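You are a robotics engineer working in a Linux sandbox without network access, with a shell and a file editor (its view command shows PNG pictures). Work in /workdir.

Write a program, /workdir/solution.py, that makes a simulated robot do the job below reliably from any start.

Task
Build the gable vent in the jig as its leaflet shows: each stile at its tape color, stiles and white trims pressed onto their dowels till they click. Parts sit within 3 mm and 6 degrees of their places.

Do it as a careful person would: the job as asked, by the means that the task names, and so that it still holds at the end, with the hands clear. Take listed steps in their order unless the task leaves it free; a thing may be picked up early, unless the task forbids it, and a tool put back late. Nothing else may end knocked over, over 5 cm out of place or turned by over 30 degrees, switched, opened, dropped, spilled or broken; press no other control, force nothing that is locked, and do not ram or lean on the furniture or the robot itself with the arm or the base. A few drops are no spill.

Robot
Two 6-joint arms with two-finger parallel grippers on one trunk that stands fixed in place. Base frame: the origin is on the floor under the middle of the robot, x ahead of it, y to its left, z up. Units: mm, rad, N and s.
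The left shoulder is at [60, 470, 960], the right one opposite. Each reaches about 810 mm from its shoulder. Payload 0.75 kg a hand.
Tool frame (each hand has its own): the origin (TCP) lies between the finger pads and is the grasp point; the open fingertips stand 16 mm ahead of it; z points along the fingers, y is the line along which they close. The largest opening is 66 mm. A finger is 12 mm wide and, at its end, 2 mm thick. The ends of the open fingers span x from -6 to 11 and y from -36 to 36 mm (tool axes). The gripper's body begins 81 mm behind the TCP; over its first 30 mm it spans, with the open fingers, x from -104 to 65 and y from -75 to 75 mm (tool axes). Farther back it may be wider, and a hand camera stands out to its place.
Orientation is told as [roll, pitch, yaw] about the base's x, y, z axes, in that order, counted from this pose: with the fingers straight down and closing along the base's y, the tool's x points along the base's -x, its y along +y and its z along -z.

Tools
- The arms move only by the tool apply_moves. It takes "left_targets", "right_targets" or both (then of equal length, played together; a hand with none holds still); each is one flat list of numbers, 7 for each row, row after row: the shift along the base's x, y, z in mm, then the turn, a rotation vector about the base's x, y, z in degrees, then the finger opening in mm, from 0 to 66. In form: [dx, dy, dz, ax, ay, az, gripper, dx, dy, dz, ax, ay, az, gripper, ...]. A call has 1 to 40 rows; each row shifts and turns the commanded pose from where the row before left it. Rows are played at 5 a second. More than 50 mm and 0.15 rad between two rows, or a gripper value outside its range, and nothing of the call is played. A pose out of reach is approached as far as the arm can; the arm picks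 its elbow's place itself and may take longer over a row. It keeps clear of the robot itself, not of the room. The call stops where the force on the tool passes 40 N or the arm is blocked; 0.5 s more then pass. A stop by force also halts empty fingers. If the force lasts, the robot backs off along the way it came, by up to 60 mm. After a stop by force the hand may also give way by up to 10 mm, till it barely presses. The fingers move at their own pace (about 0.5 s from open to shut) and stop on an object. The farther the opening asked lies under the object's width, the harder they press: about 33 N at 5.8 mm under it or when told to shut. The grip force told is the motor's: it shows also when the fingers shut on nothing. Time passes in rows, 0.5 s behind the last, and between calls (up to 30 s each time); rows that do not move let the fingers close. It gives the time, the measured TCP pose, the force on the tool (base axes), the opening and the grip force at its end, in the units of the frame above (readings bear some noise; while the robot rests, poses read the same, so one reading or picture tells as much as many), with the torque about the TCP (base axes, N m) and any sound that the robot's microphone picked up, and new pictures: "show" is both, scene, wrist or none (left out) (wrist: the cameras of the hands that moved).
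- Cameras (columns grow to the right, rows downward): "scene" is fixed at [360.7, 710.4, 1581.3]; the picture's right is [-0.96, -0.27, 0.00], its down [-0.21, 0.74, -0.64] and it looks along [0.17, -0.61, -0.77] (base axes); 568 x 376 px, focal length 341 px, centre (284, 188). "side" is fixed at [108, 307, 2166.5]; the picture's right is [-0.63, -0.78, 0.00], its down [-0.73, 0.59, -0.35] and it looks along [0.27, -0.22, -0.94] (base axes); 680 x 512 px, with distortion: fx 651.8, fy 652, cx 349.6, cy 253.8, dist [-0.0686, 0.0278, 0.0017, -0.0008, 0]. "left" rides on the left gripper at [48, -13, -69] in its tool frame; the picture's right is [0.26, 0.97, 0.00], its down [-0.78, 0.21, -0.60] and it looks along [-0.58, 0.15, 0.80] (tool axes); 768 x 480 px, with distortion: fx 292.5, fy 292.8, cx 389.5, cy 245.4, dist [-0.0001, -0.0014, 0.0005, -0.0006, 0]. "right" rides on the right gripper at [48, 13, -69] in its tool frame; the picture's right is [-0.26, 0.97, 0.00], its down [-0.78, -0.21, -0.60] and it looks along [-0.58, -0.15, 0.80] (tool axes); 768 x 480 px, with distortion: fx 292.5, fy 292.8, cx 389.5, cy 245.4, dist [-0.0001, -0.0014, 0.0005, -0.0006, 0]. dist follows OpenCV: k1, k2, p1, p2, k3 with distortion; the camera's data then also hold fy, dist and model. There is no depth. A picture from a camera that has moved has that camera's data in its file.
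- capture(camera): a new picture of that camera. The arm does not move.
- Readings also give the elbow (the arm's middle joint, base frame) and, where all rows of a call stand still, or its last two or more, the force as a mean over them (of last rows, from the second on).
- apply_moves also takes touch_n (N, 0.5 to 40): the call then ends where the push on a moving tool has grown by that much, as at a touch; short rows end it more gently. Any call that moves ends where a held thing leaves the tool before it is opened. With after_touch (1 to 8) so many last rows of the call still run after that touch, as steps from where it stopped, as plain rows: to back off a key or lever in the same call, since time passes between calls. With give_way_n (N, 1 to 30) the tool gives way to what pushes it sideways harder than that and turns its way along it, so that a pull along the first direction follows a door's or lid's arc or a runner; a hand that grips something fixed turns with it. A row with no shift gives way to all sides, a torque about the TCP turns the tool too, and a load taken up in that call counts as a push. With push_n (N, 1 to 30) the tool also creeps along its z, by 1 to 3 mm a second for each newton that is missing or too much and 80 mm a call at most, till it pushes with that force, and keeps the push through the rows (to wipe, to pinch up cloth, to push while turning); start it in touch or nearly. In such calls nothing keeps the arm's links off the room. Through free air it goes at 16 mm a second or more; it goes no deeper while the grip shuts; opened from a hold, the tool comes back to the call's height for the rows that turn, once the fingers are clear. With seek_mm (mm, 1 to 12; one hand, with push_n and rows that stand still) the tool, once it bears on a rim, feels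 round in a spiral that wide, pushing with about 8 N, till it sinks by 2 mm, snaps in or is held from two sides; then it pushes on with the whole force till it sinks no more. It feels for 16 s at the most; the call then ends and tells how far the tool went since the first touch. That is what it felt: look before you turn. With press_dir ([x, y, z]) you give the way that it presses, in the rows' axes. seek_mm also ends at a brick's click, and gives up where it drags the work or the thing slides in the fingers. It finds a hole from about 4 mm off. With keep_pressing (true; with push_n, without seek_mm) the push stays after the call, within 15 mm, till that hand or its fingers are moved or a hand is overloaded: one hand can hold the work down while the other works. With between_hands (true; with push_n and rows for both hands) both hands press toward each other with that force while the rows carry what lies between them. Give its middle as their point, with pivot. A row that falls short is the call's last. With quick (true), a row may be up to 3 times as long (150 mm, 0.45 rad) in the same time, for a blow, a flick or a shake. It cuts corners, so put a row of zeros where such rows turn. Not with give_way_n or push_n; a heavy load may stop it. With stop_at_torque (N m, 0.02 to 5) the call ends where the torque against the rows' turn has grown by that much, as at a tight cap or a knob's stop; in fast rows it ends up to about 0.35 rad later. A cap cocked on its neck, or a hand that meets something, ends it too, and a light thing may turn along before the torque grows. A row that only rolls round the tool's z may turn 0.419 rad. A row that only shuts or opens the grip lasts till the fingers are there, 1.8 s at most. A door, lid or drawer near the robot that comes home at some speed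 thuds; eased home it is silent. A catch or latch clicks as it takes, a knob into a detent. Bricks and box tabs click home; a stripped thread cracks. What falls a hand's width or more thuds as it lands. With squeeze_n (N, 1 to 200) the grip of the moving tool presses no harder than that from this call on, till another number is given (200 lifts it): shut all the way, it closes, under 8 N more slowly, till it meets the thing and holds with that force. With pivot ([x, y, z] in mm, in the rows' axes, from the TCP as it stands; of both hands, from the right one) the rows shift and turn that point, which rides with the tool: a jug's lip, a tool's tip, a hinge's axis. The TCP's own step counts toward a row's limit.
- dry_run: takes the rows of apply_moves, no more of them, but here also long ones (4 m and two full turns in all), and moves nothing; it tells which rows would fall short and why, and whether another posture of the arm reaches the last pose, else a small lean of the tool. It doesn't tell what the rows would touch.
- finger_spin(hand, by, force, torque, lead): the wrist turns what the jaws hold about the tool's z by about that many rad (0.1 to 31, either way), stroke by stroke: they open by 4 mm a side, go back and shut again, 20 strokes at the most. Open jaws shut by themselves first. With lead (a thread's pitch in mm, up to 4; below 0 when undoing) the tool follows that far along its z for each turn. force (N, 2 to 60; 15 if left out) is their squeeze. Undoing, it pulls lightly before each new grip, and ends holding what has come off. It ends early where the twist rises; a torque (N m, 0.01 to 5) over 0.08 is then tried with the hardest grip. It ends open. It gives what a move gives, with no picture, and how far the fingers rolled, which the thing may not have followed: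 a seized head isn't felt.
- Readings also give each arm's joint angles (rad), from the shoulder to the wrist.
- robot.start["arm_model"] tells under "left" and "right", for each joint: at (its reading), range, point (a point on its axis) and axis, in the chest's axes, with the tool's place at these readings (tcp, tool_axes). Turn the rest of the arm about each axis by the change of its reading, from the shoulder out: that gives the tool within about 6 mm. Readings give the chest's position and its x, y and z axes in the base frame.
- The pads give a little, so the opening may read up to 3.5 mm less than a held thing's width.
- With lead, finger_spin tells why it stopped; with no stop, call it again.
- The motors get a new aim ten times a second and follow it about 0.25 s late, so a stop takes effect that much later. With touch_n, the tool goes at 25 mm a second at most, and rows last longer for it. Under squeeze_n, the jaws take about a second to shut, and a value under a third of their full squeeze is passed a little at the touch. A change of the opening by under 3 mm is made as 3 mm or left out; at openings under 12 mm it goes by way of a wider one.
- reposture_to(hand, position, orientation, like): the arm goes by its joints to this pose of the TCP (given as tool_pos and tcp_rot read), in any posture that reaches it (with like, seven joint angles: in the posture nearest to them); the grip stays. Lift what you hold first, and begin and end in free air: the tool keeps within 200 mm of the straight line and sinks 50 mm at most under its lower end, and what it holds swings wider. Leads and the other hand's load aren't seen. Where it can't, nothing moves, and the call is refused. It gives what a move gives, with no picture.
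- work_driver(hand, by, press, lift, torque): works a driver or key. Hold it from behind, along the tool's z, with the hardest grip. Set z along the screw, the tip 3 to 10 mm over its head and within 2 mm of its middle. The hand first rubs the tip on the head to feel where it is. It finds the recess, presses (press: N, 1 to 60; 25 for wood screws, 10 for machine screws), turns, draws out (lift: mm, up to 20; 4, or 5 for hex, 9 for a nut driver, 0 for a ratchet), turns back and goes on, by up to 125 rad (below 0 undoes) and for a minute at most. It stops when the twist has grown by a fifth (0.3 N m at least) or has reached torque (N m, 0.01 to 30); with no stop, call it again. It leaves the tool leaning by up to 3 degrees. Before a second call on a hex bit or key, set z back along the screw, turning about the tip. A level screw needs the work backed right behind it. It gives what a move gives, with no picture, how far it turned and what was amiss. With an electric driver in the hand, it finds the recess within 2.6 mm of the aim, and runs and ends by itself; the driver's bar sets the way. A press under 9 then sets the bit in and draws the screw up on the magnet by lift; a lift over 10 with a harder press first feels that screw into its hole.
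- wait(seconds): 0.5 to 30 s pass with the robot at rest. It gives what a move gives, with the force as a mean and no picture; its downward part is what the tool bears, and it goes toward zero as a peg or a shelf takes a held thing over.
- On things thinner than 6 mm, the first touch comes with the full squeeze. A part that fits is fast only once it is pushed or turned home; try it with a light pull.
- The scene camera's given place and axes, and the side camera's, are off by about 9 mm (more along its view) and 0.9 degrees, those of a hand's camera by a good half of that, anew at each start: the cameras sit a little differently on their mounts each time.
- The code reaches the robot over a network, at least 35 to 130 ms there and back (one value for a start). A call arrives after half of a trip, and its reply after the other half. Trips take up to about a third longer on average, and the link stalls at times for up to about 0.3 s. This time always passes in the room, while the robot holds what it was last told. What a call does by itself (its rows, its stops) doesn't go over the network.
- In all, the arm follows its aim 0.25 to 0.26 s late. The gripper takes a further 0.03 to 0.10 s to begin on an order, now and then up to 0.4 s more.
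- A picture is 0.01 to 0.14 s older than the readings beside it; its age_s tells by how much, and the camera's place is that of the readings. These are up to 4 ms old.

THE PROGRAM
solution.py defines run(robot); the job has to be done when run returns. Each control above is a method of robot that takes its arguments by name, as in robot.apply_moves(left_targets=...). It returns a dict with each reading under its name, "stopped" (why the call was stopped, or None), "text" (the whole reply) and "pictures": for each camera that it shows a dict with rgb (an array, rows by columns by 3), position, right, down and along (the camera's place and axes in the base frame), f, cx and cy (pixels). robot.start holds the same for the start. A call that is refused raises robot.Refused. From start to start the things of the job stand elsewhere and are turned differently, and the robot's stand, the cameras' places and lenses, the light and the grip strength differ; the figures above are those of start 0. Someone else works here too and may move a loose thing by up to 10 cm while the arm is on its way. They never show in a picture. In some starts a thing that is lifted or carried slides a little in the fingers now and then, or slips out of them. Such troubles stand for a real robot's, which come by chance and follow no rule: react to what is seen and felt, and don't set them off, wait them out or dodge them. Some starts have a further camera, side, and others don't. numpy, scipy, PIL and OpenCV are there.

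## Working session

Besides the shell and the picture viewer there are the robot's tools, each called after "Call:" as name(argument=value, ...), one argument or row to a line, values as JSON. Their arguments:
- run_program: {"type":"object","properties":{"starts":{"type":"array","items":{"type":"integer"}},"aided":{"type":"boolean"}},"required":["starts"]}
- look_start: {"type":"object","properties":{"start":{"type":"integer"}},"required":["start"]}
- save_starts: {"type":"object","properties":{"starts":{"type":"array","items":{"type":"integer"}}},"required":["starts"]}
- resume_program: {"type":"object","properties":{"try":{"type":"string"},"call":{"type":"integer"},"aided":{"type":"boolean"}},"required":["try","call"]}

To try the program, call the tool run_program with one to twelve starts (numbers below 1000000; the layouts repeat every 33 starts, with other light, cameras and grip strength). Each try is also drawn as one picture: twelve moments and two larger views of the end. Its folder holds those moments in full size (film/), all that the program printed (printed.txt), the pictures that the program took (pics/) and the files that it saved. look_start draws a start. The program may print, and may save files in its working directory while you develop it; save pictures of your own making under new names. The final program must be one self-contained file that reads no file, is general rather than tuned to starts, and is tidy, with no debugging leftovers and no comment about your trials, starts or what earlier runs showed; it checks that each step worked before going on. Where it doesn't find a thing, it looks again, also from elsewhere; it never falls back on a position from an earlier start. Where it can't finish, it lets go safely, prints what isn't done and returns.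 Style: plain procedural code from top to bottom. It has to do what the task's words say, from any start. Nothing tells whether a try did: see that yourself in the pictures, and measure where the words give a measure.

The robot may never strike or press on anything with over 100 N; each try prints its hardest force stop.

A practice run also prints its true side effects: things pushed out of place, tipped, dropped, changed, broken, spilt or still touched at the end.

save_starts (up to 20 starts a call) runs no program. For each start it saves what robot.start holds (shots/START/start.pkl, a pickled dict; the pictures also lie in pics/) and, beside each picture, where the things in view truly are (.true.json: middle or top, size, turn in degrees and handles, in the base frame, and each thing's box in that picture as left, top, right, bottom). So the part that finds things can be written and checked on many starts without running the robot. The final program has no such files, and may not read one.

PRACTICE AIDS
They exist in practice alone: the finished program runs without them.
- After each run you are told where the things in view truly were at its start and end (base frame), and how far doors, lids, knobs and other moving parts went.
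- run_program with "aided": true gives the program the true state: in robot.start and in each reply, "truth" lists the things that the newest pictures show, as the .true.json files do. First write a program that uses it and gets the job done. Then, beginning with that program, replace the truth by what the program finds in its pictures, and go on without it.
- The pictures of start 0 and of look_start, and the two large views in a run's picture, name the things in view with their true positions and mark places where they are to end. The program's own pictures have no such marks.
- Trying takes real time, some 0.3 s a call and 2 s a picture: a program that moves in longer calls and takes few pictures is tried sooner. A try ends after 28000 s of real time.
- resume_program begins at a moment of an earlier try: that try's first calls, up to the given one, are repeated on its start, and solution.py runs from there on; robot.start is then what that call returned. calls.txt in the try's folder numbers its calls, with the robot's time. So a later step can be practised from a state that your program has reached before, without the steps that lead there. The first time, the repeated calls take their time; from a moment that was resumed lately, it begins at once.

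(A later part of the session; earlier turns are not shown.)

```bash
cd /workdir; cat dev/p3_vision.py dev/p4_arm.py
```

```text
# ---------------------------------------------------------------- pictures and edge fitting

def project(view, T, points):
    """Pixels and depths of base-frame points for a camera at T."""
    c = (points - T[:3, 3]) @ T[:3, :3]
    depth = c[..., 2]
    z = np.maximum(depth, 1.0)
    x, y = np.clip(c[..., 0] / z, -3, 3), np.clip(c[..., 1] / z, -3, 3)
    k1, k2, p1, p2 = view.dist[:4]
    r2 = np.minimum(x * x + y * y, view.widest)
    radial = 1 + k1 * r2 + k2 * r2 * r2
    xd = x * radial + 2 * p1 * x * y + p2 * (r2 + 2 * x * x)
    yd = y * radial + p1 * (r2 + 2 * y * y) + 2 * p2 * x * y
    return np.stack([view.fx * xd + view.cx, view.fy * yd + view.cy], -1), depth


def sample(image, pixels):
    shape = pixels.shape[:-1]
    grid = pixels.reshape(shape[0], -1, 2).astype(np.float32)
    out = cv2.remap(image, grid[..., 0], grid[..., 1], cv2.INTER_LINEAR, borderMode=cv2.BORDER_CONSTANT)
    return out.reshape(shape + image.shape[2:])


def ramp(x, low, high):
    return np.clip((x - low) / (high - low), 0, 1)


def make_view(picture):
    """A picture with its lens, its pose as told, and maps of brightness, tint and kind of stuff."""
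    rgb = picture["rgb"].astype(np.float32)
    h, w = rgb.shape[:2]
    u, _, vt = np.linalg.svd(np.column_stack([picture[k] for k in ("right", "down", "along")]))
    view = Bag(rgb=picture["rgb"], fx=picture["f"], fy=picture.get("fy", picture["f"]), w=w, h=h,
               cx=picture["cx"], cy=picture["cy"], dist=np.array(picture.get("dist", np.zeros(5)), float),
               told=pose(u @ vt, picture["position"]), free=np.ones((h, w), np.float32))
    view.T = view.told.copy()
    view.widest = 1.3 * (w * w + h * h) / (4 * view.fx ** 2)
    soft = np.log(cv2.GaussianBlur(rgb, (0, 0), 1.1) + 6)
    red, yellow = soft[..., 0] - soft[..., 1], soft[..., 1] - soft[..., 2]
    light = soft.mean(2)
    grey = (light > 4.1) & (light < 5.45) & (red > -0.05) & (red < 0.24) & (yellow > -0.05) & (yellow < 0.33)
    cast = (np.median(red[grey]), np.median(yellow[grey])) if grey.sum() > 5000 else (0.09, 0.15)
    red, yellow = red - cast[0], yellow - cast[1]
    view.light, view.red, view.yellow = light, red, yellow
    wood = ramp(red + 0.3 * yellow, 0.12, 0.24)
    view.stuff = np.dstack([
        wood,
        (1 - wood) * ramp(light, 4.0, 4.5) * (1 - ramp(np.abs(red), 0.15, 0.25)),
        ramp(-yellow, 0.25, 0.4) * ramp(-red, 0.15, 0.3),
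        ramp(-red, 0.25, 0.4) * ramp(yellow, 0.05, 0.2),
        ramp(red + yellow, 0.02, 0.12) * ramp(light, 3.8, 4.2),
        (1 - wood) * (1 - ramp(light, 4.5, 4.9))]).astype(np.float32)
    view.feature = np.dstack([np.sqrt(cv2.GaussianBlur(rgb, (0, 0), 0.6).mean(2) + 6) / 5.5,
                              1.6 * red, 0.8 * yellow]).astype(np.float32)
    return view


def hidden_by(planes, eye, points):
    """Which points lie behind one of the convex blocks, seen from the eye."""
    start = planes[..., :3] @ eye + planes[..., 3] + 0.25
    rate = (points - eye) @ planes[..., :3].transpose(0, 2, 1)
    t = -start[:, None, :] / np.where(np.abs(rate) < 1e-9, 1e-9, rate)
    enter = np.where(rate < 0, t, 0).max(2)
    leave = np.where(rate >= 0, t, 1).min(2)
    return (enter < np.minimum(leave, 1)).any(0)


def visible_edges(view, body, bodies, spacing=4.0):
    """The edge points of a body that the view should show, in the body's own axes."""
    s = body.shape
    eye = carry(inv(body.T), view.T[:3, 3])
    ray = unit(eye - s.at)
    f1, f2 = (s.n1 * ray).sum(1), (s.n2 * ray).sum(1)
    taped = (s.stuff == BLUE) | (s.stuff == GREEN)
    outline = (f1 > 0) != (f2 > 0)
    crease = (np.minimum(f1, f2) > 0.12) & ((s.n1 * s.n2).sum(1) < 0.5) & (s.stuff < PINE)
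    keep = np.where(taped, f1 > 0.15, outline | crease)
    out = unit(np.cross(s.along, ray))
    out *= np.sign((out * np.where(taped[:, None], s.n2, s.n1 + s.n2)).sum(1))[:, None]
    round_off = np.where(outline[:, None], out, unit(s.n1 + s.n2)) - s.n1 - s.n2
    at = s.at + s.bevel[:, None] * round_off
    pixels, depth = project(view, view.T, carry(body.T, at))
    step = np.linalg.norm(project(view, view.T, carry(body.T, at + 2 * s.along))[0] - pixels, axis=1)
    keep &= (depth > 15) & (step > 0.4) & (sample(view.free, pixels[:, None])[:, 0] > 0.99)
    keep &= (np.arange(len(at)) * 0.618034) % 1 < step / spacing
    index = np.flatnonzero(keep)
    for other in bodies:
        if len(index):
            to_other = inv(other.T) @ body.T
            lifted = s.at[index] + 0.2 * out[index]
            index = index[~hidden_by(other.shape.planes, carry(to_other, eye), carry(to_other, lifted))]
    return Bag(view=view, body=body, at=at[index], along=s.along[index], out=out[index],
               stuff=s.stuff[index], outline=(outline | taped)[index],
               weight=np.clip(step[index] / spacing, 1, 2.5))


def draw_edges(e):
    """Where the edge points fall in the picture, and the outward normals there."""
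    view, T = e.view, e.body.T
    e.pixel, depth = project(view, view.T, carry(T, e.at))
    e.zoom = np.clip(view.fx / np.maximum(depth, 1), 0.9, 4.0)
    tangent = unit(project(view, view.T, carry(T, e.at + 0.5 * e.along))[0] - e.pixel)
    e.normal = np.column_stack([-tangent[:, 1], tangent[:, 0]])
    outward = project(view, view.T, carry(T, e.at + 0.5 * e.out))[0] - e.pixel
    e.normal *= np.where((e.normal * outward).sum(1) < 0, -1, 1)[:, None]
    return tangent


def edge_rates(e, centre):
    """How the edge points move across their edges as the body shifts, and turns about the centre."""
    X = carry(e.body.T, e.at)
    pixels = project(e.view, e.view.T, X + 0.1 * np.eye(4, 3)[:, None])[0]
    slope = 10 * ((pixels[:3] - pixels[3]) * e.normal).sum(2).T
    return np.hstack([slope, np.cross(X - centre, slope)])


def in_pixels(e, width):
    return np.clip(width * e.zoom, 1.0, 20.0)


def search_edges(e, width):
    """For each edge point: places across the edge where the picture has a fitting step, with scores."""
    view, tangent = e.view, draw_edges(e)
    reach = int(2.5 * in_pixels(e, width).max() + 2)
    offsets = np.arange(-reach - 3, reach + 4.0)
    across = e.pixel[:, None] + offsets[None, :, None] * e.normal[:, None]
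    strips = [sample(view.feature, across + k * tangent[:, None]) for k in (-2.5, -1, 1, 2.5)]
    profile = np.mean(strips, 0)
    size = np.linalg.norm(profile[:, 2:] - profile[:, :-2], axis=2)
    lengthwise = np.linalg.norm(strips[0] - strips[3], axis=2)[:, 1:-1]
    left, mid, right = size[:, 1:-3], size[:, 2:-2], size[:, 3:-1]
    peak = (mid > left) & (mid >= right)
    e.offset = offsets[3:-3] + np.clip(0.5 * (right - left) / np.maximum(2 * mid - left - right, 1e-6), -0.5, 0.5)
    own = np.zeros(across.shape[:2], np.float32)
    for stuff in np.unique(e.stuff):
        rows = e.stuff == stuff
        own[rows] = sample(np.ascontiguousarray(view.stuff[..., stuff]), across[rows])
    inner, outer = np.maximum(own[:, :-6], own[:, 1:-5]), own[:, 6:]
    brighter = ramp(profile[:, 1:-5, 0] - profile[:, 5:-1, 0], -0.05, 0.1)
    darker = ramp(profile[:, 5:-1, 0] - profile[:, 1:-5, 0], 0.05, 0.4)
    contrast = np.select([e.stuff[:, None] == WHITE, e.stuff[:, None] == DARK],
                         [0.2 + 0.8 * brighter, darker], 1 - 0.45 * outer)
    likely = inner * np.where(e.outline[:, None], contrast, 0.6 * outer)
    free = sample(view.free, across)
    strength = np.maximum(mid - 0.7 * lengthwise[:, 2:-2] - 0.015, 0)
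    e.score = peak * likely * strength / (strength + 0.07) * (np.minimum(free[:, :-6], free[:, 6:]) > 0.99)


def matched(e, width):
    """Distance to the likeliest steps near each edge point, and how much that match counts."""
    pixel = project(e.view, e.view.T, carry(e.body.T, e.at))[0]
    miss = e.offset - ((pixel - e.pixel) * e.normal).sum(1)[:, None]
    pull = e.score * np.exp(-0.5 * (miss / in_pixels(e, width)[:, None]) ** 2)
    total = (pull * e.score).sum(1)
    return (pull * e.score * miss).sum(1) / (total + 1e-9), pull.max(1)


def cross_matrix(v):
    return np.array([[0, -v[2], v[1]], [v[2], 0, -v[0]], [-v[1], v[0], 0]])


def tie(node, sigma, to=None, about=(0, 0, 0), axes=np.eye(3)):
    """A prior that keeps a view or body where it is now, alone or relative to another one.

    sigma: mm along and degrees about the axes, at the point `about`; both are given in the node's frame."""
    sigma = np.repeat(sigma, 3) if len(sigma) == 2 else np.array(sigma, float)
    return Bag(node=node, to=to, T=node.T.copy() if to is None else inv(to.T) @ node.T, axes=axes,
               about=np.array(about, float), sigma=np.r_[sigma[:3], np.radians(sigma[3:])])


def fit(views, bodies, ties, widths, others=()):
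    """Moves the tied views and bodies till the bodies' edges lie on the pictures' edges.

    The widths (mm) tell how far from an edge its match is sought, stage by stage."""
    nodes = list({id(t.node): t.node for t in ties}.values())
    slot = {id(n): slice(6 * i, 6 * i + 6) for i, n in enumerate(nodes)}
    centre = np.mean([b.T[:3, 3] for b in bodies], 0)
    edges, H, strain = [], np.eye(6 * len(nodes)), 0.0
    for stage, width in enumerate(widths):
        if stage % 2 == 0:
            edges = [visible_edges(v, b, list(bodies) + list(others), 4.0 if width < 3 else 7.0)
                     for v in views for b in bodies if id(v) in slot or id(b) in slot]
            edges = [e for e in edges if len(e.at)]
        for e in edges:
            search_edges(e, width)
        for _ in range(4):
            H, g, strain = np.zeros((6 * len(nodes),) * 2), np.zeros(6 * len(nodes)), 0.0
            for e in edges:
                miss, weight = matched(e, width)
                rates = edge_rates(e, centre)
                J = np.zeros((len(rates), len(g)))
                for node, sign in ((e.body, 1), (e.view, -1)):
                    if id(node) in slot:
                        J[:, slot[id(node)]] = sign * rates
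                weight = weight * e.weight / (2.1 * in_pixels(e, width)) ** 2
                H += J.T @ (J * weight[:, None])
                g += J.T @ (weight * miss)
            for t in ties:
                want = t.T if t.to is None else t.to.T @ t.T
                at, axes = carry(t.node.T, t.about), (want[:3, :3] @ t.axes).T
                miss = np.r_[axes @ (carry(want, t.about) - at), axes @ rotvec(want @ inv(t.node.T))] / t.sigma
                rate = np.block([[axes, -axes @ cross_matrix(at - centre)], [np.zeros((3, 3)), axes]])
                J = np.zeros((6, len(g)))
                for node, sign in ((t.node, 1), (t.to, -1)):
                    if id(node) in slot:
                        J[:, slot[id(node)]] = sign * rate / t.sigma[:, None]
                H += J.T @ J
                g += J.T @ miss
                strain += miss @ miss
            step = np.linalg.solve(H, g)
            for n in nodes:
                n.T = nudged(n.T, step[slot[id(n)]], centre)
    result = Bag(edges=edges, strain=strain, spread=np.linalg.inv(H), slot=slot, centre=centre, total=0.0)
    for e in edges:
        e.hit = matched(e, 0.7)[1]
        result.total += (e.hit * e.weight).sum()
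    return result


def support(result, body=None, view=None):
    """Share and number of edge points that were found again in the pictures."""
    hits = [e.hit > 0.12 for e in result.edges if (body is None or e.body is body) and (view is None or e.view is view)]
    hits = np.concatenate(hits) if hits else np.zeros(0)
    return hits.sum() / max(len(hits), 1), int(hits.sum())




# ---------------------------------------------------------------- the arms

UPPER_ARM = np.array([60.0, 0.0, 300.0])
FOREARM = 300.0
HAND = 199.7
WIDE_OPEN = 66.0
FINGER_TIP = 16.0
JOINT_LOW = np.array([-2.9, -1.7, 0.42, -2.9, 0.2, -2.95])
JOINT_HIGH = np.array([2.9, 1.19, 2.7, 2.9, 2.12, 2.95])
LEVERS = np.array([600.0, 600.0, 400.0, 200.0, 200.0, 80.0])


def turns(axis, angles):
    """Rotation matrices about y (1) or z (2)."""
    i, j = (2, 0) if axis == 1 else (0, 1)
    R = np.zeros(np.shape(angles) + (3, 3))
    R[..., axis, axis] = 1
    R[..., i, i] = R[..., j, j] = np.cos(angles)
    R[..., j, i] = np.sin(angles)
    R[..., i, j] = -np.sin(angles)
    return R


def chain(arm, q):
    """Elbow, wrist and tool pose for joint angles, as the robot itself reckons them."""
    A = turns(2, q[..., 0]) @ turns(1, q[..., 1])
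    elbow = arm.shoulder + A @ UPPER_ARM
    A = A @ turns(1, q[..., 2])
    wrist = elbow + FOREARM * A[..., 2]
    A = A @ turns(2, q[..., 3]) @ turns(1, q[..., 4]) @ turns(2, q[..., 5])
    T = np.zeros(q.shape[:-1] + (4, 4))
    T[..., :3, :3], T[..., :3, 3], T[..., 3, 3] = A, wrist + HAND * A[..., 2], 1
    return elbow, wrist, T


def solve(arm, T):
    """Joint angles (elbow up) for tool poses as the robot reckons them; too far gives a straight elbow."""
    w = T[..., :3, 3] - HAND * T[..., :3, 2] - arm.shoulder
    out, far, upper = np.hypot(w[..., 0], w[..., 1]), np.linalg.norm(w, axis=-1), np.linalg.norm(UPPER_ARM)
    swing = np.arctan2(w[..., 1], w[..., 0])
    lift = np.arctan2(out, w[..., 2]) - np.arccos(np.clip((upper ** 2 + far ** 2 - FOREARM ** 2) / (2 * upper * far), -1, 1))
    fore = np.arctan2(out - upper * np.sin(lift), w[..., 2] - upper * np.cos(lift))
    lift = lift - np.arctan2(UPPER_ARM[0], UPPER_ARM[2])
    M = np.swapaxes(turns(2, swing) @ turns(1, fore), -1, -2) @ T[..., :3, :3]
    return np.stack([swing, lift, fore - lift, np.arctan2(M[..., 1, 2], M[..., 0, 2]),
                     np.arccos(np.clip(M[..., 2, 2], -1, 1)), np.arctan2(M[..., 2, 1], -M[..., 2, 0])], -1)


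def tool_at(arm, q=None):
    """Where the tool really is at these joint readings."""
    return arm.base @ chain(arm, (arm.q if q is None else q) + arm.offsets)[2]


def joints_for(arm, T):
    q = solve(arm, inv(arm.base) @ T) - arm.offsets
    return (q + np.pi) % (2 * np.pi) - np.pi


def leeway(q):
    """How far (rad) the joints stay inside their working range; below zero is out of reach."""
    return np.minimum(q - JOINT_LOW, JOINT_HIGH - q).min(-1)


def take_readings(arm, reply):
    R = Rotation.from_euler("xyz", reply[arm.side + "_tcp_rot"]).as_matrix() @ np.diag([-1.0, 1.0, -1.0])
    arm.read = pose(R, reply[arm.side + "_tool_pos"])
    mirror = -1 if arm.side == "left" else 1
    arm.joints = [float(a) for a in reply[arm.side + "_joint angles"]]
    coarse = np.delete(arm.joints, 2) * [mirror, 1, 1, mirror, 1, mirror]
    fine = solve(arm, arm.read)
    arm.q = fine if np.abs(fine - coarse).max() < 0.02 else coarse
    arm.opening = reply[arm.side + "_opening"]
    arm.squeeze = reply[arm.side + "_grip_force"]
    arm.force = np.array(reply[arm.side + "_wrist_force"], float)


def make_arm(side, start):
    arm = Bag(side=side, shoulder=np.array([60.0, 470.0 if side == "left" else -470.0, 960.0]),
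              base=np.eye(4), offsets=np.zeros(6), errors=np.zeros(18), sights=[], fingers_seen=None,
              sag=np.zeros(6), way=np.zeros(6), grip=WIDE_OPEN, held=None, hold=None, claims=[])
    take_readings(arm, start)
    view = make_view(start["pictures"][side])
    arm.lens = {k: getattr(view, k) for k in ("fx", "fy", "cx", "cy", "w", "h", "dist", "widest")}
    arm.told_mount = inv(arm.read) @ view.told
    arm.mount = arm.told_mount.copy()
    return arm


def set_errors(arm, errors):
    """Errors of the stand (6), the joints' zeros (6) and the camera's mount (6), each in units of its usual size."""
    size = np.r_[7, 7, 7, np.radians([0.5, 0.5, 0.5, 1, 1, 1, 3, 3, 4]), 4, 4, 8, np.radians([0.6, 0.6, 0.6])]
    x = errors * size
    arm.errors = errors
    arm.base = nudged(np.eye(4), x[:6], arm.shoulder)
    arm.offsets = x[6:12]
    arm.mount = arm.told_mount @ nudged(np.eye(4), x[12:], np.zeros(3))


def pose_miss(A, B, centre):
    D = A @ inv(B)
    return np.r_[carry(D, centre) - centre, cv2.Rodrigues(D[:3, :3])[0].ravel()]


def note_sight(world, view, result):
    """Keeps a camera pose that was measured against the frame, for the calibration of its arm."""
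    spread = result.spread[result.slot[id(view)], result.slot[id(view)]]
    lever = np.eye(6)
    lever[:3, 3:] = cross_matrix(carry(view.T, (0, 0, 85)) - result.centre)
    spread = spread + lever @ np.diag([0.5] * 3 + [np.radians(0.12)] * 3) ** 2 @ lever.T
    to_frame = inv(world.frame.T)
    view.arm.sights.append(Bag(q=view.q, T=to_frame @ view.T, centre=carry(to_frame, result.centre),
                               weight=np.linalg.cholesky(np.linalg.inv(spread)).T))


def sight_misses(arm, frame_pose):
    cameras = tool_at(arm, np.array([s.q for s in arm.sights]).reshape(-1, 6)) @ arm.mount
    misses = [s.weight @ pose_miss(T, frame_pose @ s.T, carry(frame_pose, s.centre)) for s, T in zip(arm.sights, cameras)]
    if arm.fingers_seen is not None:
        miss = pose_miss(inv(arm.mount), inv(arm.fingers_seen), carry(inv(arm.mount), (0, 0, FINGER_TIP)))
        misses.append(miss / np.r_[0.5, 0.5, 1.5, np.radians([0.8, 0.8, 0.5])])
    return np.concatenate([m / (1 + m @ m / 40) ** 0.25 for m in misses] + [arm.errors])


def calibrate(world, arms, move_frame=False):
    """Fits the arms' errors (and at first the frame's place) to all that their cameras have measured."""
    start = world.frame.T

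    def misses(x):
        if move_frame:
            world.frame.T = shift(10 * x[-3], 10 * x[-2], 0) @ start @ spin(EZ, x[-1])
        for i, arm in enumerate(arms):
            set_errors(arm, x[18 * i:18 * i + 18].copy())
        return np.concatenate([sight_misses(arm, world.frame.T) for arm in arms] + [0.01 * x[-3:]])

    x = np.concatenate([arm.errors for arm in arms] + [np.zeros(3)])
    misses(least_squares(misses, x, max_nfev=6).x)
```

```bash
cd /workdir; cat dev/p5_move.py dev/p6_look.py
```

```text
# ---------------------------------------------------------------- keeping clear

def finger_corners(opening, side, back=-81.0, grow=0.0):
    return np.array([(x * (5 + 0.22 * (FINGER_TIP - z) + grow), side * (opening / 2 + y), z + (z > 0) * grow)
                     for z in (FINGER_TIP, back) for x in (-1, 1)
                     for y in (-grow, 2.1 + 0.366 * (FINGER_TIP - z) + grow)])


def finger_balls(opening):
    """Points (x, y, z, radius) that outline the two fingers."""
    balls = []
    for z in (16, 9, 2, -6, -15, -26, -38, -52, -67):
        half, thick = 5 + 0.22 * (FINGER_TIP - z), 2.1 + 0.366 * (FINGER_TIP - z)
        r = thick / 2
        for x in (-max(half - r, 0.4 * half), max(half - r, 0.4 * half)):
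            balls += [(x, side * (opening / 2 + r), z - (z > 15) * r, r) for side in (-1, 1)]
    return np.array(balls)


BODY_BALLS = np.array([(0, y, -103, 27) for y in (-56, -28, 0, 28, 56)]
                      + [(x, 0, z, 28) for x in (-82, -45) for z in (-104, -130)]
                      + [(50, 0, -76, 25), (42, 0, -108, 25), (0, 0, -140, 38), (0, 0, -175, 40)], float)


def part_balls(shape):
    size = shape.hi - shape.lo
    r = size.min() / 2
    spots = [np.linspace(lo + r, hi - r, int(np.ceil((hi - lo - 2 * r) / max(1.5 * r, 14))) + 1)
             for lo, hi in zip(shape.lo, shape.hi)]
    points = np.stack(np.meshgrid(*spots), -1).reshape(-1, 3)
    return np.column_stack([points, np.full(len(points), 1.15 * r)])


def placed_balls(T, balls):
    centres = balls[:, :3] @ np.swapaxes(T[..., :3, :3], -1, -2) + T[..., None, :3, 3]
    return np.concatenate([centres, np.broadcast_to(balls[:, 3:], centres.shape[:-1] + (1,))], -1)


def hand_balls(opening, held=None, hold=None):
    balls = [finger_balls(opening), BODY_BALLS]
    if held is not None:
        balls.append(placed_balls(hold, part_balls(held.shape)))
    return np.vstack(balls)


def arm_balls(arm, q, hand):
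    """Balls over the hand (given in tool axes) and the arm's links, for joint readings q."""
    elbow, wrist, T = chain(arm, q + arm.offsets)
    links = [wrist + t * (elbow - wrist) for t in (0, 0.25, 0.5, 0.75, 1)] + [0.75 * elbow + 0.25 * arm.shoulder]
    links = carry(arm.base, np.stack(links, -2))
    links = np.concatenate([links, np.full(links.shape[:-1] + (1,), 48.0)], -1)
    return np.concatenate([placed_balls(arm.base @ T, hand), links], -2)


def boxes_of(bodies):
    """The bodies' bounding boxes, ready for box_clearance."""
    rows = [(b.T[:3, :3], carry(b.T, (lo + hi) / 2), (hi - lo) / 2) for b in bodies for lo, hi in b.shape.boxes]
    return Bag(axes=np.hstack([R for R, _, _ in rows]), middle=np.concatenate([c @ R for R, c, _ in rows]),
               half=np.concatenate([h for _, _, h in rows]))


def box_clearance(balls, boxes):
    d = np.abs(balls[..., :3].astype(np.float32) @ boxes.axes.astype(np.float32) - boxes.middle.astype(np.float32))
    d = (d - boxes.half.astype(np.float32)).reshape(d.shape[:-1] + (-1, 3))
    deepest = np.maximum(np.maximum(d[..., 0], d[..., 1]), d[..., 2])
    d = np.maximum(d, 0) ** 2
    d = np.sqrt(d[..., 0] + d[..., 1] + d[..., 2]) + np.minimum(deepest, 0)
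    return (d.min(-1) - balls[..., 3]).min(-1)


def ball_clearance(balls, others):
    d2 = (balls[..., :3] ** 2).sum(-1)[..., None] + (others[:, :3] ** 2).sum(-1) - 2 * balls[..., :3] @ others[:, :3].T
    return ((np.sqrt(np.maximum(d2, 0)) - others[:, 3]).min(-1) - balls[..., 3]).min(-1)


def other_arm(world, arm):
    return world.arms[1] if arm is world.arms[0] else world.arms[0]


def standing(world, but=()):
    """All that stands or lies about, apart from what the hands hold."""
    skip = {id(b) for b in but} | {id(arm.held) for arm in world.arms}
    return [b for b in world.fixtures + world.parts if id(b) not in skip]


def room_clearance(world, balls, but=()):
    return np.minimum(box_clearance(balls, boxes_of(standing(world, but))), (balls[..., 2] - balls[..., 3]).min(-1) - TABLE_Z)


def own_balls(arm, q=None):
    return arm_balls(arm, arm.q if q is None else q, hand_balls(max(arm.opening, arm.grip), arm.held, arm.hold))


def clearance(world, arm, q):
    """Room (mm) round an arm and its load at joint readings q, from the other arm too."""
    balls, other = own_balls(arm, q), other_arm(world, arm)
    taken = own_balls(other, np.array([other.q] + other.claims)).reshape(-1, 4)
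    return np.minimum(room_clearance(world, balls), ball_clearance(balls, taken))


def route(world, arm, goal, margin=25.0):
    """Corners of a way in joint space that keeps clear of everything, or None."""
    ends = np.array([arm.q, goal])
    end_room, end_spots = clearance(world, arm, ends), tool_at(arm, ends)[:, :3, 3]

    def clear(a, b):
        q = np.linspace(a, b, int(np.abs((b - a) * LEVERS).sum() / 25) + 2)
        away = np.linalg.norm(tool_at(arm, q)[:, None, :3, 3] - end_spots, axis=2)
        need = np.minimum(margin, (end_room - 3 + 0.15 * away).min(1))
        return all((clearance(world, arm, q[k::4]) >= need[k::4]).all() for k in range(min(4, len(q))))

    if clear(*ends):
        return [goal]
    sides = []
    for end in ends:
        T = tool_at(arm, end)
        moved = [shift(0, 0, up) @ T @ shift(0, 0, -back) for up, back in ((50, 0), (0, 70), (50, 70), (120, 60), (60, 160))]
        sides.append([end] + [q for q in joints_for(arm, np.array(moved)) if leeway(q) > 0 and clear(end, q)])
    pairs = sorted(((i + j, i, j) for i in range(len(sides[0])) for j in range(len(sides[1]))))[1:]
    for _, i, j in pairs:
        if clear(sides[0][i], sides[1][j]):
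            return [sides[0][i]] * (i > 0) + [sides[1][j]] * (j > 0) + [goal]
    for size in np.linspace(0.2, 1.0, 120):
        i, j = (int(world.dice.integers(len(s))) for s in sides)
        via = ends[0] + world.dice.random(6) * (ends[1] - ends[0]) + size * world.dice.normal([0, -0.4, 0.1, 0, 0, 0], 0.4)
        if leeway(via) > 0 and clear(sides[0][i], via) and clear(via, sides[1][j]):
            return [sides[0][i]] * (i > 0) + [via] + [sides[1][j]] * (j > 0) + [goal]
    return None


# ---------------------------------------------------------------- moving
# A joint stands off its command by its sag and, against its way of moving, by the play that friction gives it.

PLAY = np.array([4.0, 10.0, 6.5, 1.5, 1.0, 3.0]) / 1000


class Setback(Exception):
    """A step did not go as planned."""


def note_reply(world, reply):
    for arm in world.arms:
        take_readings(arm, reply)
        if arm.held is not None:
            arm.held.T = tool_at(arm) @ arm.hold


def send(world, arm, aims, **options):
    """Plays commanded poses, one a row. Gives the reason if the robot stopped early."""
    rows, last = [], arm.aim
    for T in aims:
        step = np.r_[T[:3, 3] - last[:3, 3], np.degrees(rotvec(T @ inv(last)))]
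        n = int(max(np.linalg.norm(step[:3]) / 48, np.linalg.norm(step[3:]) / 8.3)) + 1
        rows += [np.r_[step / n, arm.grip]] * n
        last = T
    for first in range(0, len(rows), 40):
        targets = {arm.side + "_targets": np.concatenate(rows[first:first + 40]).tolist()}
        reply = world.robot.apply_moves(**targets, **options)
        note_reply(world, reply)
        world.snaps += sum(line.count("snap") + line.count("click") for line in reply["text"].splitlines() if line.startswith("heard"))
        if reply["stopped"]:
            arm.aim = arm.read.copy()
            return reply["stopped"]
        if "out of reach" in reply["text"]:
            take_command(world, arm)
            return "out of reach"
    arm.aim = last
    return None


def usual_sag(q):
    upper, fore = np.sin(q[..., 1] + 0.2), np.sin(q[..., 1] + q[..., 2])
    none = np.zeros_like(upper)
    return -np.stack([none, 7 * upper + 11 * fore, 14 * fore, none, none, none], -1) / 1000


def follow(world, arm, path, learn=0.5, **options):
    """Takes the joints through these readings, one a row, allowing for sag and play."""
    start, way, last, aims = arm.q, arm.way, arm.q, []
    for q in path:
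        way, last = np.where(np.abs(q - last) * LEVERS > 0.1, np.sign(q - last), way), q
        aims.append(q + usual_sag(q) + arm.sag + way * PLAY)
    aims = np.array(aims)
    aims[:, 2] = np.maximum(aims[:, 2], 0.25)
    stopped = send(world, arm, chain(arm, aims)[2], **options)
    world.log.append((arm.side, start, path[-1], arm.q, solve(arm, arm.aim), way, arm.force, stopped))  #dev
    if stopped:
        raise Setback(stopped)
    arm.way = way
    arm.sag = np.clip(arm.sag + learn * (path[-1] - arm.q), -0.02, 0.02)


def eased(n):
    t = np.arange(1, n + 1) / n
    return 0.5 * t + 0.5 * t * t * (3 - 2 * t)


def swing(world, arm, goal):
    """Moves to joint readings on a straight line in joint space."""
    poses = tool_at(arm, np.linspace(arm.q, goal, 9))
    far, turn = np.sum([gap(a, b) for a, b in zip(poses, poses[1:])], 0)
    pace = 1.0 if arm.held is None else 0.7
    n = int(max(far / 36, turn / 6.2) / pace) + 1
    follow(world, arm, arm.q + eased(n)[:, None] * (goal - arm.q))


def travel(world, arm, T):
    """Takes the tool to a pose in free air, round whatever is in the way."""
    goal = joints_for(arm, T)
    if leeway(goal) < -0.03:
        raise Setback("out of reach")
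    corners = route(world, arm, goal)
    if corners is None:
        park(world, other_arm(world, arm))
        corners = route(world, arm, goal) or route(world, arm, goal, 10.0)
    if corners is None:
        raise Setback("no free way")
    for q in corners:
        swing(world, arm, q)


def park(world, arm):
    """Draws an arm back to its own side."""
    outward = 1 if arm.side == "left" else -1
    for q in route(world, arm, np.array([-0.25 * outward, -0.25, 1.85, 0, 1.5, 0])) or []:
        swing(world, arm, q)


def between(A, B, t):
    step = np.r_[B[:3, 3] - A[:3, 3], rotvec(B @ inv(A))]
    return np.array([nudged(A, k * step, A[:3, 3]) for k in t])


def glide(world, arm, T, pace=12.0, **options):
    """Moves the tool on a straight line, by so many mm a row."""
    here = tool_at(arm)
    far, turn = gap(here, T)
    path = joints_for(arm, between(here, T, eased(int(max(far, 3 * turn) / pace) + 1)))
    if np.abs(np.diff(np.vstack([arm.q, path]), axis=0)).max() > 0.6:
        raise Setback("the wrist would have to turn over")
    follow(world, arm, path, **options)


def tool_miss(arm, T):
    """How far the fingers, or the ends of what they hold, are from where they would be with the tool at T."""
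    spots = np.array([(-15.0, 0, 0), (15, 0, 16)])
    if arm.held is not None:
        spots = carry(arm.hold, [arm.held.shape.lo * (0.7, 0, 0), arm.held.shape.hi * (0.7, 0, 0)])
    return np.linalg.norm(carry(tool_at(arm), spots) - carry(T, spots), axis=1).max()


def settle(world, arm, T, within=0.9, tries=6):
    """Corrects the joints till the tool stands at T. Gives what is left of the miss."""
    goal = joints_for(arm, T)
    for _ in range(tries):
        if tool_miss(arm, T) < within:
            break
        follow(world, arm, [goal], learn=0.5)
    return tool_miss(arm, T)


def set_grip(world, arm, opening, **options):
    arm.grip = float(np.clip(opening, 0, WIDE_OPEN))
    send(world, arm, [arm.aim] * 3, **options)


def take_command(world, arm):
    """Makes the commanded pose a known one that leaves the arm where it is."""
    arm.aim = chain(arm, arm.q + usual_sag(arm.q) + arm.sag)[2]
    angles = Rotation.from_matrix(arm.aim[:3, :3] @ np.diag([-1.0, 1.0, -1.0])).as_euler("xyz")
    note_reply(world, world.robot.reposture_to(hand=arm.side, position=arm.aim[:3, 3].tolist(),
                                               orientation=angles.tolist(), like=list(arm.joints)))


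# ---------------------------------------------------------------- looking with the hands' cameras

def blank_out(view, points):
    """Marks what a convex thing with these corners covers as unusable in the view."""
    local = carry(inv(view.T), points)
    near, far = local[local[:, 2] < 8], local[local[:, 2] >= 8]
    if len(far):
        t = (far[:, None, 2:] - 8) / (far[:, None, 2:] - near[None, :, 2:])
        local = np.vstack([far, (far[:, None] + t * (near[None] - far[:, None])).reshape(-1, 3)])
        pixels = local[:, :2] / local[:, 2:] * (view.fx, view.fy) + (view.cx, view.cy)
        cv2.fillConvexPoly(view.free, cv2.convexHull(np.clip(pixels, -9000, 9000).astype(np.int32)), 0.0)


def mask_arms(world, view):
    view.free[:] = 1
    view.free[:4] = view.free[-4:] = view.free[:, :4] = view.free[:, -4:] = 0
    tool = view.T @ inv(view.arm.mount)
    for side in (-1, 1):
        blank_out(view, carry(tool, finger_corners(view.opening, side, -50.0, 1.5)))
        blank_out(view, carry(tool, box(-30, 30, side * (view.opening / 2 + 2), side * (view.opening / 2 + 42), -85, -48)))
    other = other_arm(world, view.arm)
    for side in (-1, 1):
        blank_out(view, carry(tool_at(other), finger_corners(other.opening, side, grow=2.0)))
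    for ball in arm_balls(other, other.q, BODY_BALLS):
        blank_out(view, ball[:3] + 1.1 * ball[3] * BALL_CORNERS)


BALL_CORNERS = unit([(x, y, z) for x in (-1, 0, 1) for y in (-1, 0, 1) for z in (-1, 0, 1) if x or y or z])


def take_view(world, arm):
    view = make_view(world.robot.capture(camera=arm.side)["pictures"][arm.side])
    view.arm, view.q, view.opening, view.T = arm, arm.q, arm.opening, tool_at(arm) @ arm.mount
    mask_arms(world, view)
    return view


def camera_towards(arm, eyes, target, rolls, above=20.0):
    """Tool poses with the camera at the eyes, seeing the target so many degrees above the picture's middle."""
    along = unit(target - eyes)
    down = unit(EX - along * along[..., :1])
    T = np.zeros(eyes.shape[:-1] + (4, 4))
    T[..., :3, :3] = np.stack([np.cross(down, along), down, along], -1) @ turns(2, np.radians(rolls))
    T[..., :3, 3], T[..., 3, 3] = eyes, 1
    return T @ spin(EX, -above) @ inv(arm.mount)


def imagined_view(world, arm, q):
    view = Bag(**arm.lens, arm=arm, opening=arm.grip, T=tool_at(arm, q) @ arm.mount)
    view.free = np.ones((view.h, view.w), np.float32)
    mask_arms(world, view)
    return view


def insight(world, view, body, centre):
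    """How much a view would tell about a body's pose, as an information matrix."""
    e = visible_edges(view, body, [b for b in world.fixtures + world.parts if b.solid], 8.0)
    if len(e.at) < 4:
        return np.zeros((6, 6))
    draw_edges(e)
    rates = edge_rates(e, centre)
    return rates.T @ (rates * (e.weight * np.where(e.outline, 0.25, 0.08))[:, None])


def doubt_left(information, body):
    """The rms error (mm) at the ends of a body that this information leaves."""
    spread = np.linalg.inv(information + np.diag([0.1] * 3 + [800.0] * 3))
    reach = cross_matrix(0.6 * body.shape.hi[0] * body.T[:3, 0])
    return np.sqrt(np.trace(spread[:3, :3] + reach @ spread[3:, 3:] @ reach.T + 200 * spread[3:, 3:]))


def view_points(world, arm, target, distances, tilts=(5, 75), count=900):
    """Joint readings with room round the arm from which its camera sees the target."""
    tilt, bearing = np.radians(world.dice.uniform(*tilts, count)), world.dice.uniform(0, 2 * np.pi, count)
    eyes = target + world.dice.uniform(*distances, (count, 1)) * np.column_stack(
        [np.sin(tilt) * np.cos(bearing), np.sin(tilt) * np.sin(bearing), np.cos(tilt)])
    q = joints_for(arm, camera_towards(arm, eyes, target, world.dice.uniform(-180, 180, count)))
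    q = q[(leeway(q) > 0.04) & (np.abs(q[:, 3]) < 1.9) & (q[:, 4] > 0.35)]
    return q[clearance(world, arm, q) > 28] if len(q) else q


def go_and_look(world, arm, body, earlier=(), against=None, distances=(130, 300)):
    """Takes a picture from where it tells most about a body's pose, beyond what earlier views tell."""
    centre = middle_of(body)
    known = sum((insight(world, v, body, centre) for v in earlier), np.zeros((6, 6)))
    options = []
    for q in [arm.q] + list(view_points(world, arm, centre, distances)[:40]):
        view = imagined_view(world, arm, q)
        information = insight(world, view, body, centre)
        if against is not None:
            anchor = sum(insight(world, view, b, centre) for b in against) + np.diag([0.4] * 3 + [2e4] * 3)
            information = information - information @ np.linalg.solve(information + anchor, information)
        options.append((doubt_left(known + information, body) * (1 + 0.03 * np.abs(q - arm.q).max()), len(options), q))
    for _, index, q in sorted(options)[:6]:
        corners = route(world, arm, q) if index else []
        if corners is not None:
            for corner in corners:
                swing(world, arm, corner)
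            break
    return take_view(world, arm)


def finger_shape():
    shape = build_shape([(finger_corners(WIDE_OPEN, side, -12.0), DARK) for side in (-1, 1)])
    keep = np.r_[np.flatnonzero(shape.at[:, 2] > -11.9), np.repeat(np.flatnonzero(shape.at[:, 2] > 15.9), 3)]
    for field in ("at", "along", "n1", "n2", "stuff", "bevel"):
        setattr(shape, field, getattr(shape, field)[keep])
    return shape


def measure_fingers(arm, views):
    """Finds the open fingertips in the hand's own pictures, which ties the camera to the tool."""
    views = [Bag(**{**vars(v), "T": np.eye(4), "free": np.ones_like(v.free)}) for v in views]
    best = None
    for depth in (-7, 0, 7):
        fingers = Bag(shape=finger_shape(), T=inv(arm.mount))
        prior = tie(fingers, (5, 0.5))
        fingers.T = shift(0, 0, depth) @ fingers.T
        result = fit(views, [fingers], [prior], (14, 10, 6, 3, 1.5, 1))
        if support(result)[0] > 0.6 and (best is None or result.total > best):
            best, arm.fingers_seen = result.total, inv(fingers.T)


def sight_frame(world, view, doubt=(10, 5)):
    """Measures a view's pose against the frame. Gives whether that worked."""
    start = view.T
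    widths = (12, 8, 5, 3, 1.5, 1, 0.6, 0.6)
    result = fit([view], [world.frame], [tie(view, doubt, about=(0, 0, 85))], widths, [b for b in standing(world, [world.frame]) if b.solid])
    share, count = support(result)
    world.note("sight", view, result, share, count, result.strain)  #dev
    if share < 0.55 or count < 120 or result.strain > 40:
        view.T = start
        return False
    note_sight(world, view, result)
    return True


FINE = (1.8, 1.2, 0.8, 0.5)
COARSE = (6, 4, 2.5, 1.5, 0.8, 0.5)


def view_tie(view):
    return tie(view, (1.4, 0.3), about=(0, 0, 85))


def built(world, but=None):
    return [world.frame] + [p for p in world.parts if p.placed and p is not but]


def fit_from(world, part, starts, views, prior, anchors=(), enough=0.75):
    """Fits a part from several first guesses and keeps the best. Gives the share of its edges found.

    With anchors, the views are corrected by what they show of those; without, the first view is taken as it is."""
    told, best = [v.T for v in views], None
    dump_fit(world, part, starts, views, prior, anchors)  #dev
    others = [b for b in standing(world, [part, *anchors]) if b.solid]
    for start, widths in [(starts[0], FINE)] + [(start, COARSE) for start in starts]:
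        part.T = start
        for view, T in zip(views, told):
            view.T = T
        ties = [tie(part, **prior)] + [view_tie(v) for v in views[not anchors:]]
        result = fit(views, [part, *anchors], ties, widths, others)
        share, count = support(result, part)
        merit = share * min(1, count / 60) - result.strain / 400
        if best is None or merit > best[0]:
            best = merit, part.T, [v.T for v in views]
            kept = result, share, count, result.strain  #dev
        if merit > enough:
            break
    part.T = best[1]
    for view, T in zip(views, best[2]):
        view.T = T
    for view in views:  #dev
        world.note("fit", view, kept[0], part.kind, view.arm.side, *support(kept[0], part, view), *kept[1:])  #dev
    return best[0]


def see_held(world, arm, views, anchors=()):
    """Measures how the part sits in the hand; it may have slid or turned between the pads."""
    part, tool, grasp = arm.held, tool_at(arm), inv(arm.hold)
    skew = 1.5 if arm.opening > 7 else 4.0
    prior = dict(sigma=(4, 2, 4, skew, 5, skew), about=grasp[:3, 3], axes=grasp[:3, :3])
    slides = [(0, 0, 0), (0, 0, 8), (0, 0, -8), (0, 8, 0), (10, 0, 0), (-10, 0, 0), (0, 8, 16), (0, 8, -16), (0, 16, 0), (0, 0, 26), (0, 0, -26)]
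    starts = [tool @ shift(x, 0, z + 6) @ spin(EY, turn) @ shift(0, 0, -6) @ arm.hold for x, z, turn in slides]
    if fit_from(world, part, starts, views, prior, anchors, 0.72) < 0.42:
        part.T = tool @ arm.hold
        raise Setback("the %s is not seen in the hand" % part.kind)
    print("      hold change", err6(part.T, tool @ arm.hold))  #dev
    arm.hold = inv(tool) @ part.T
```

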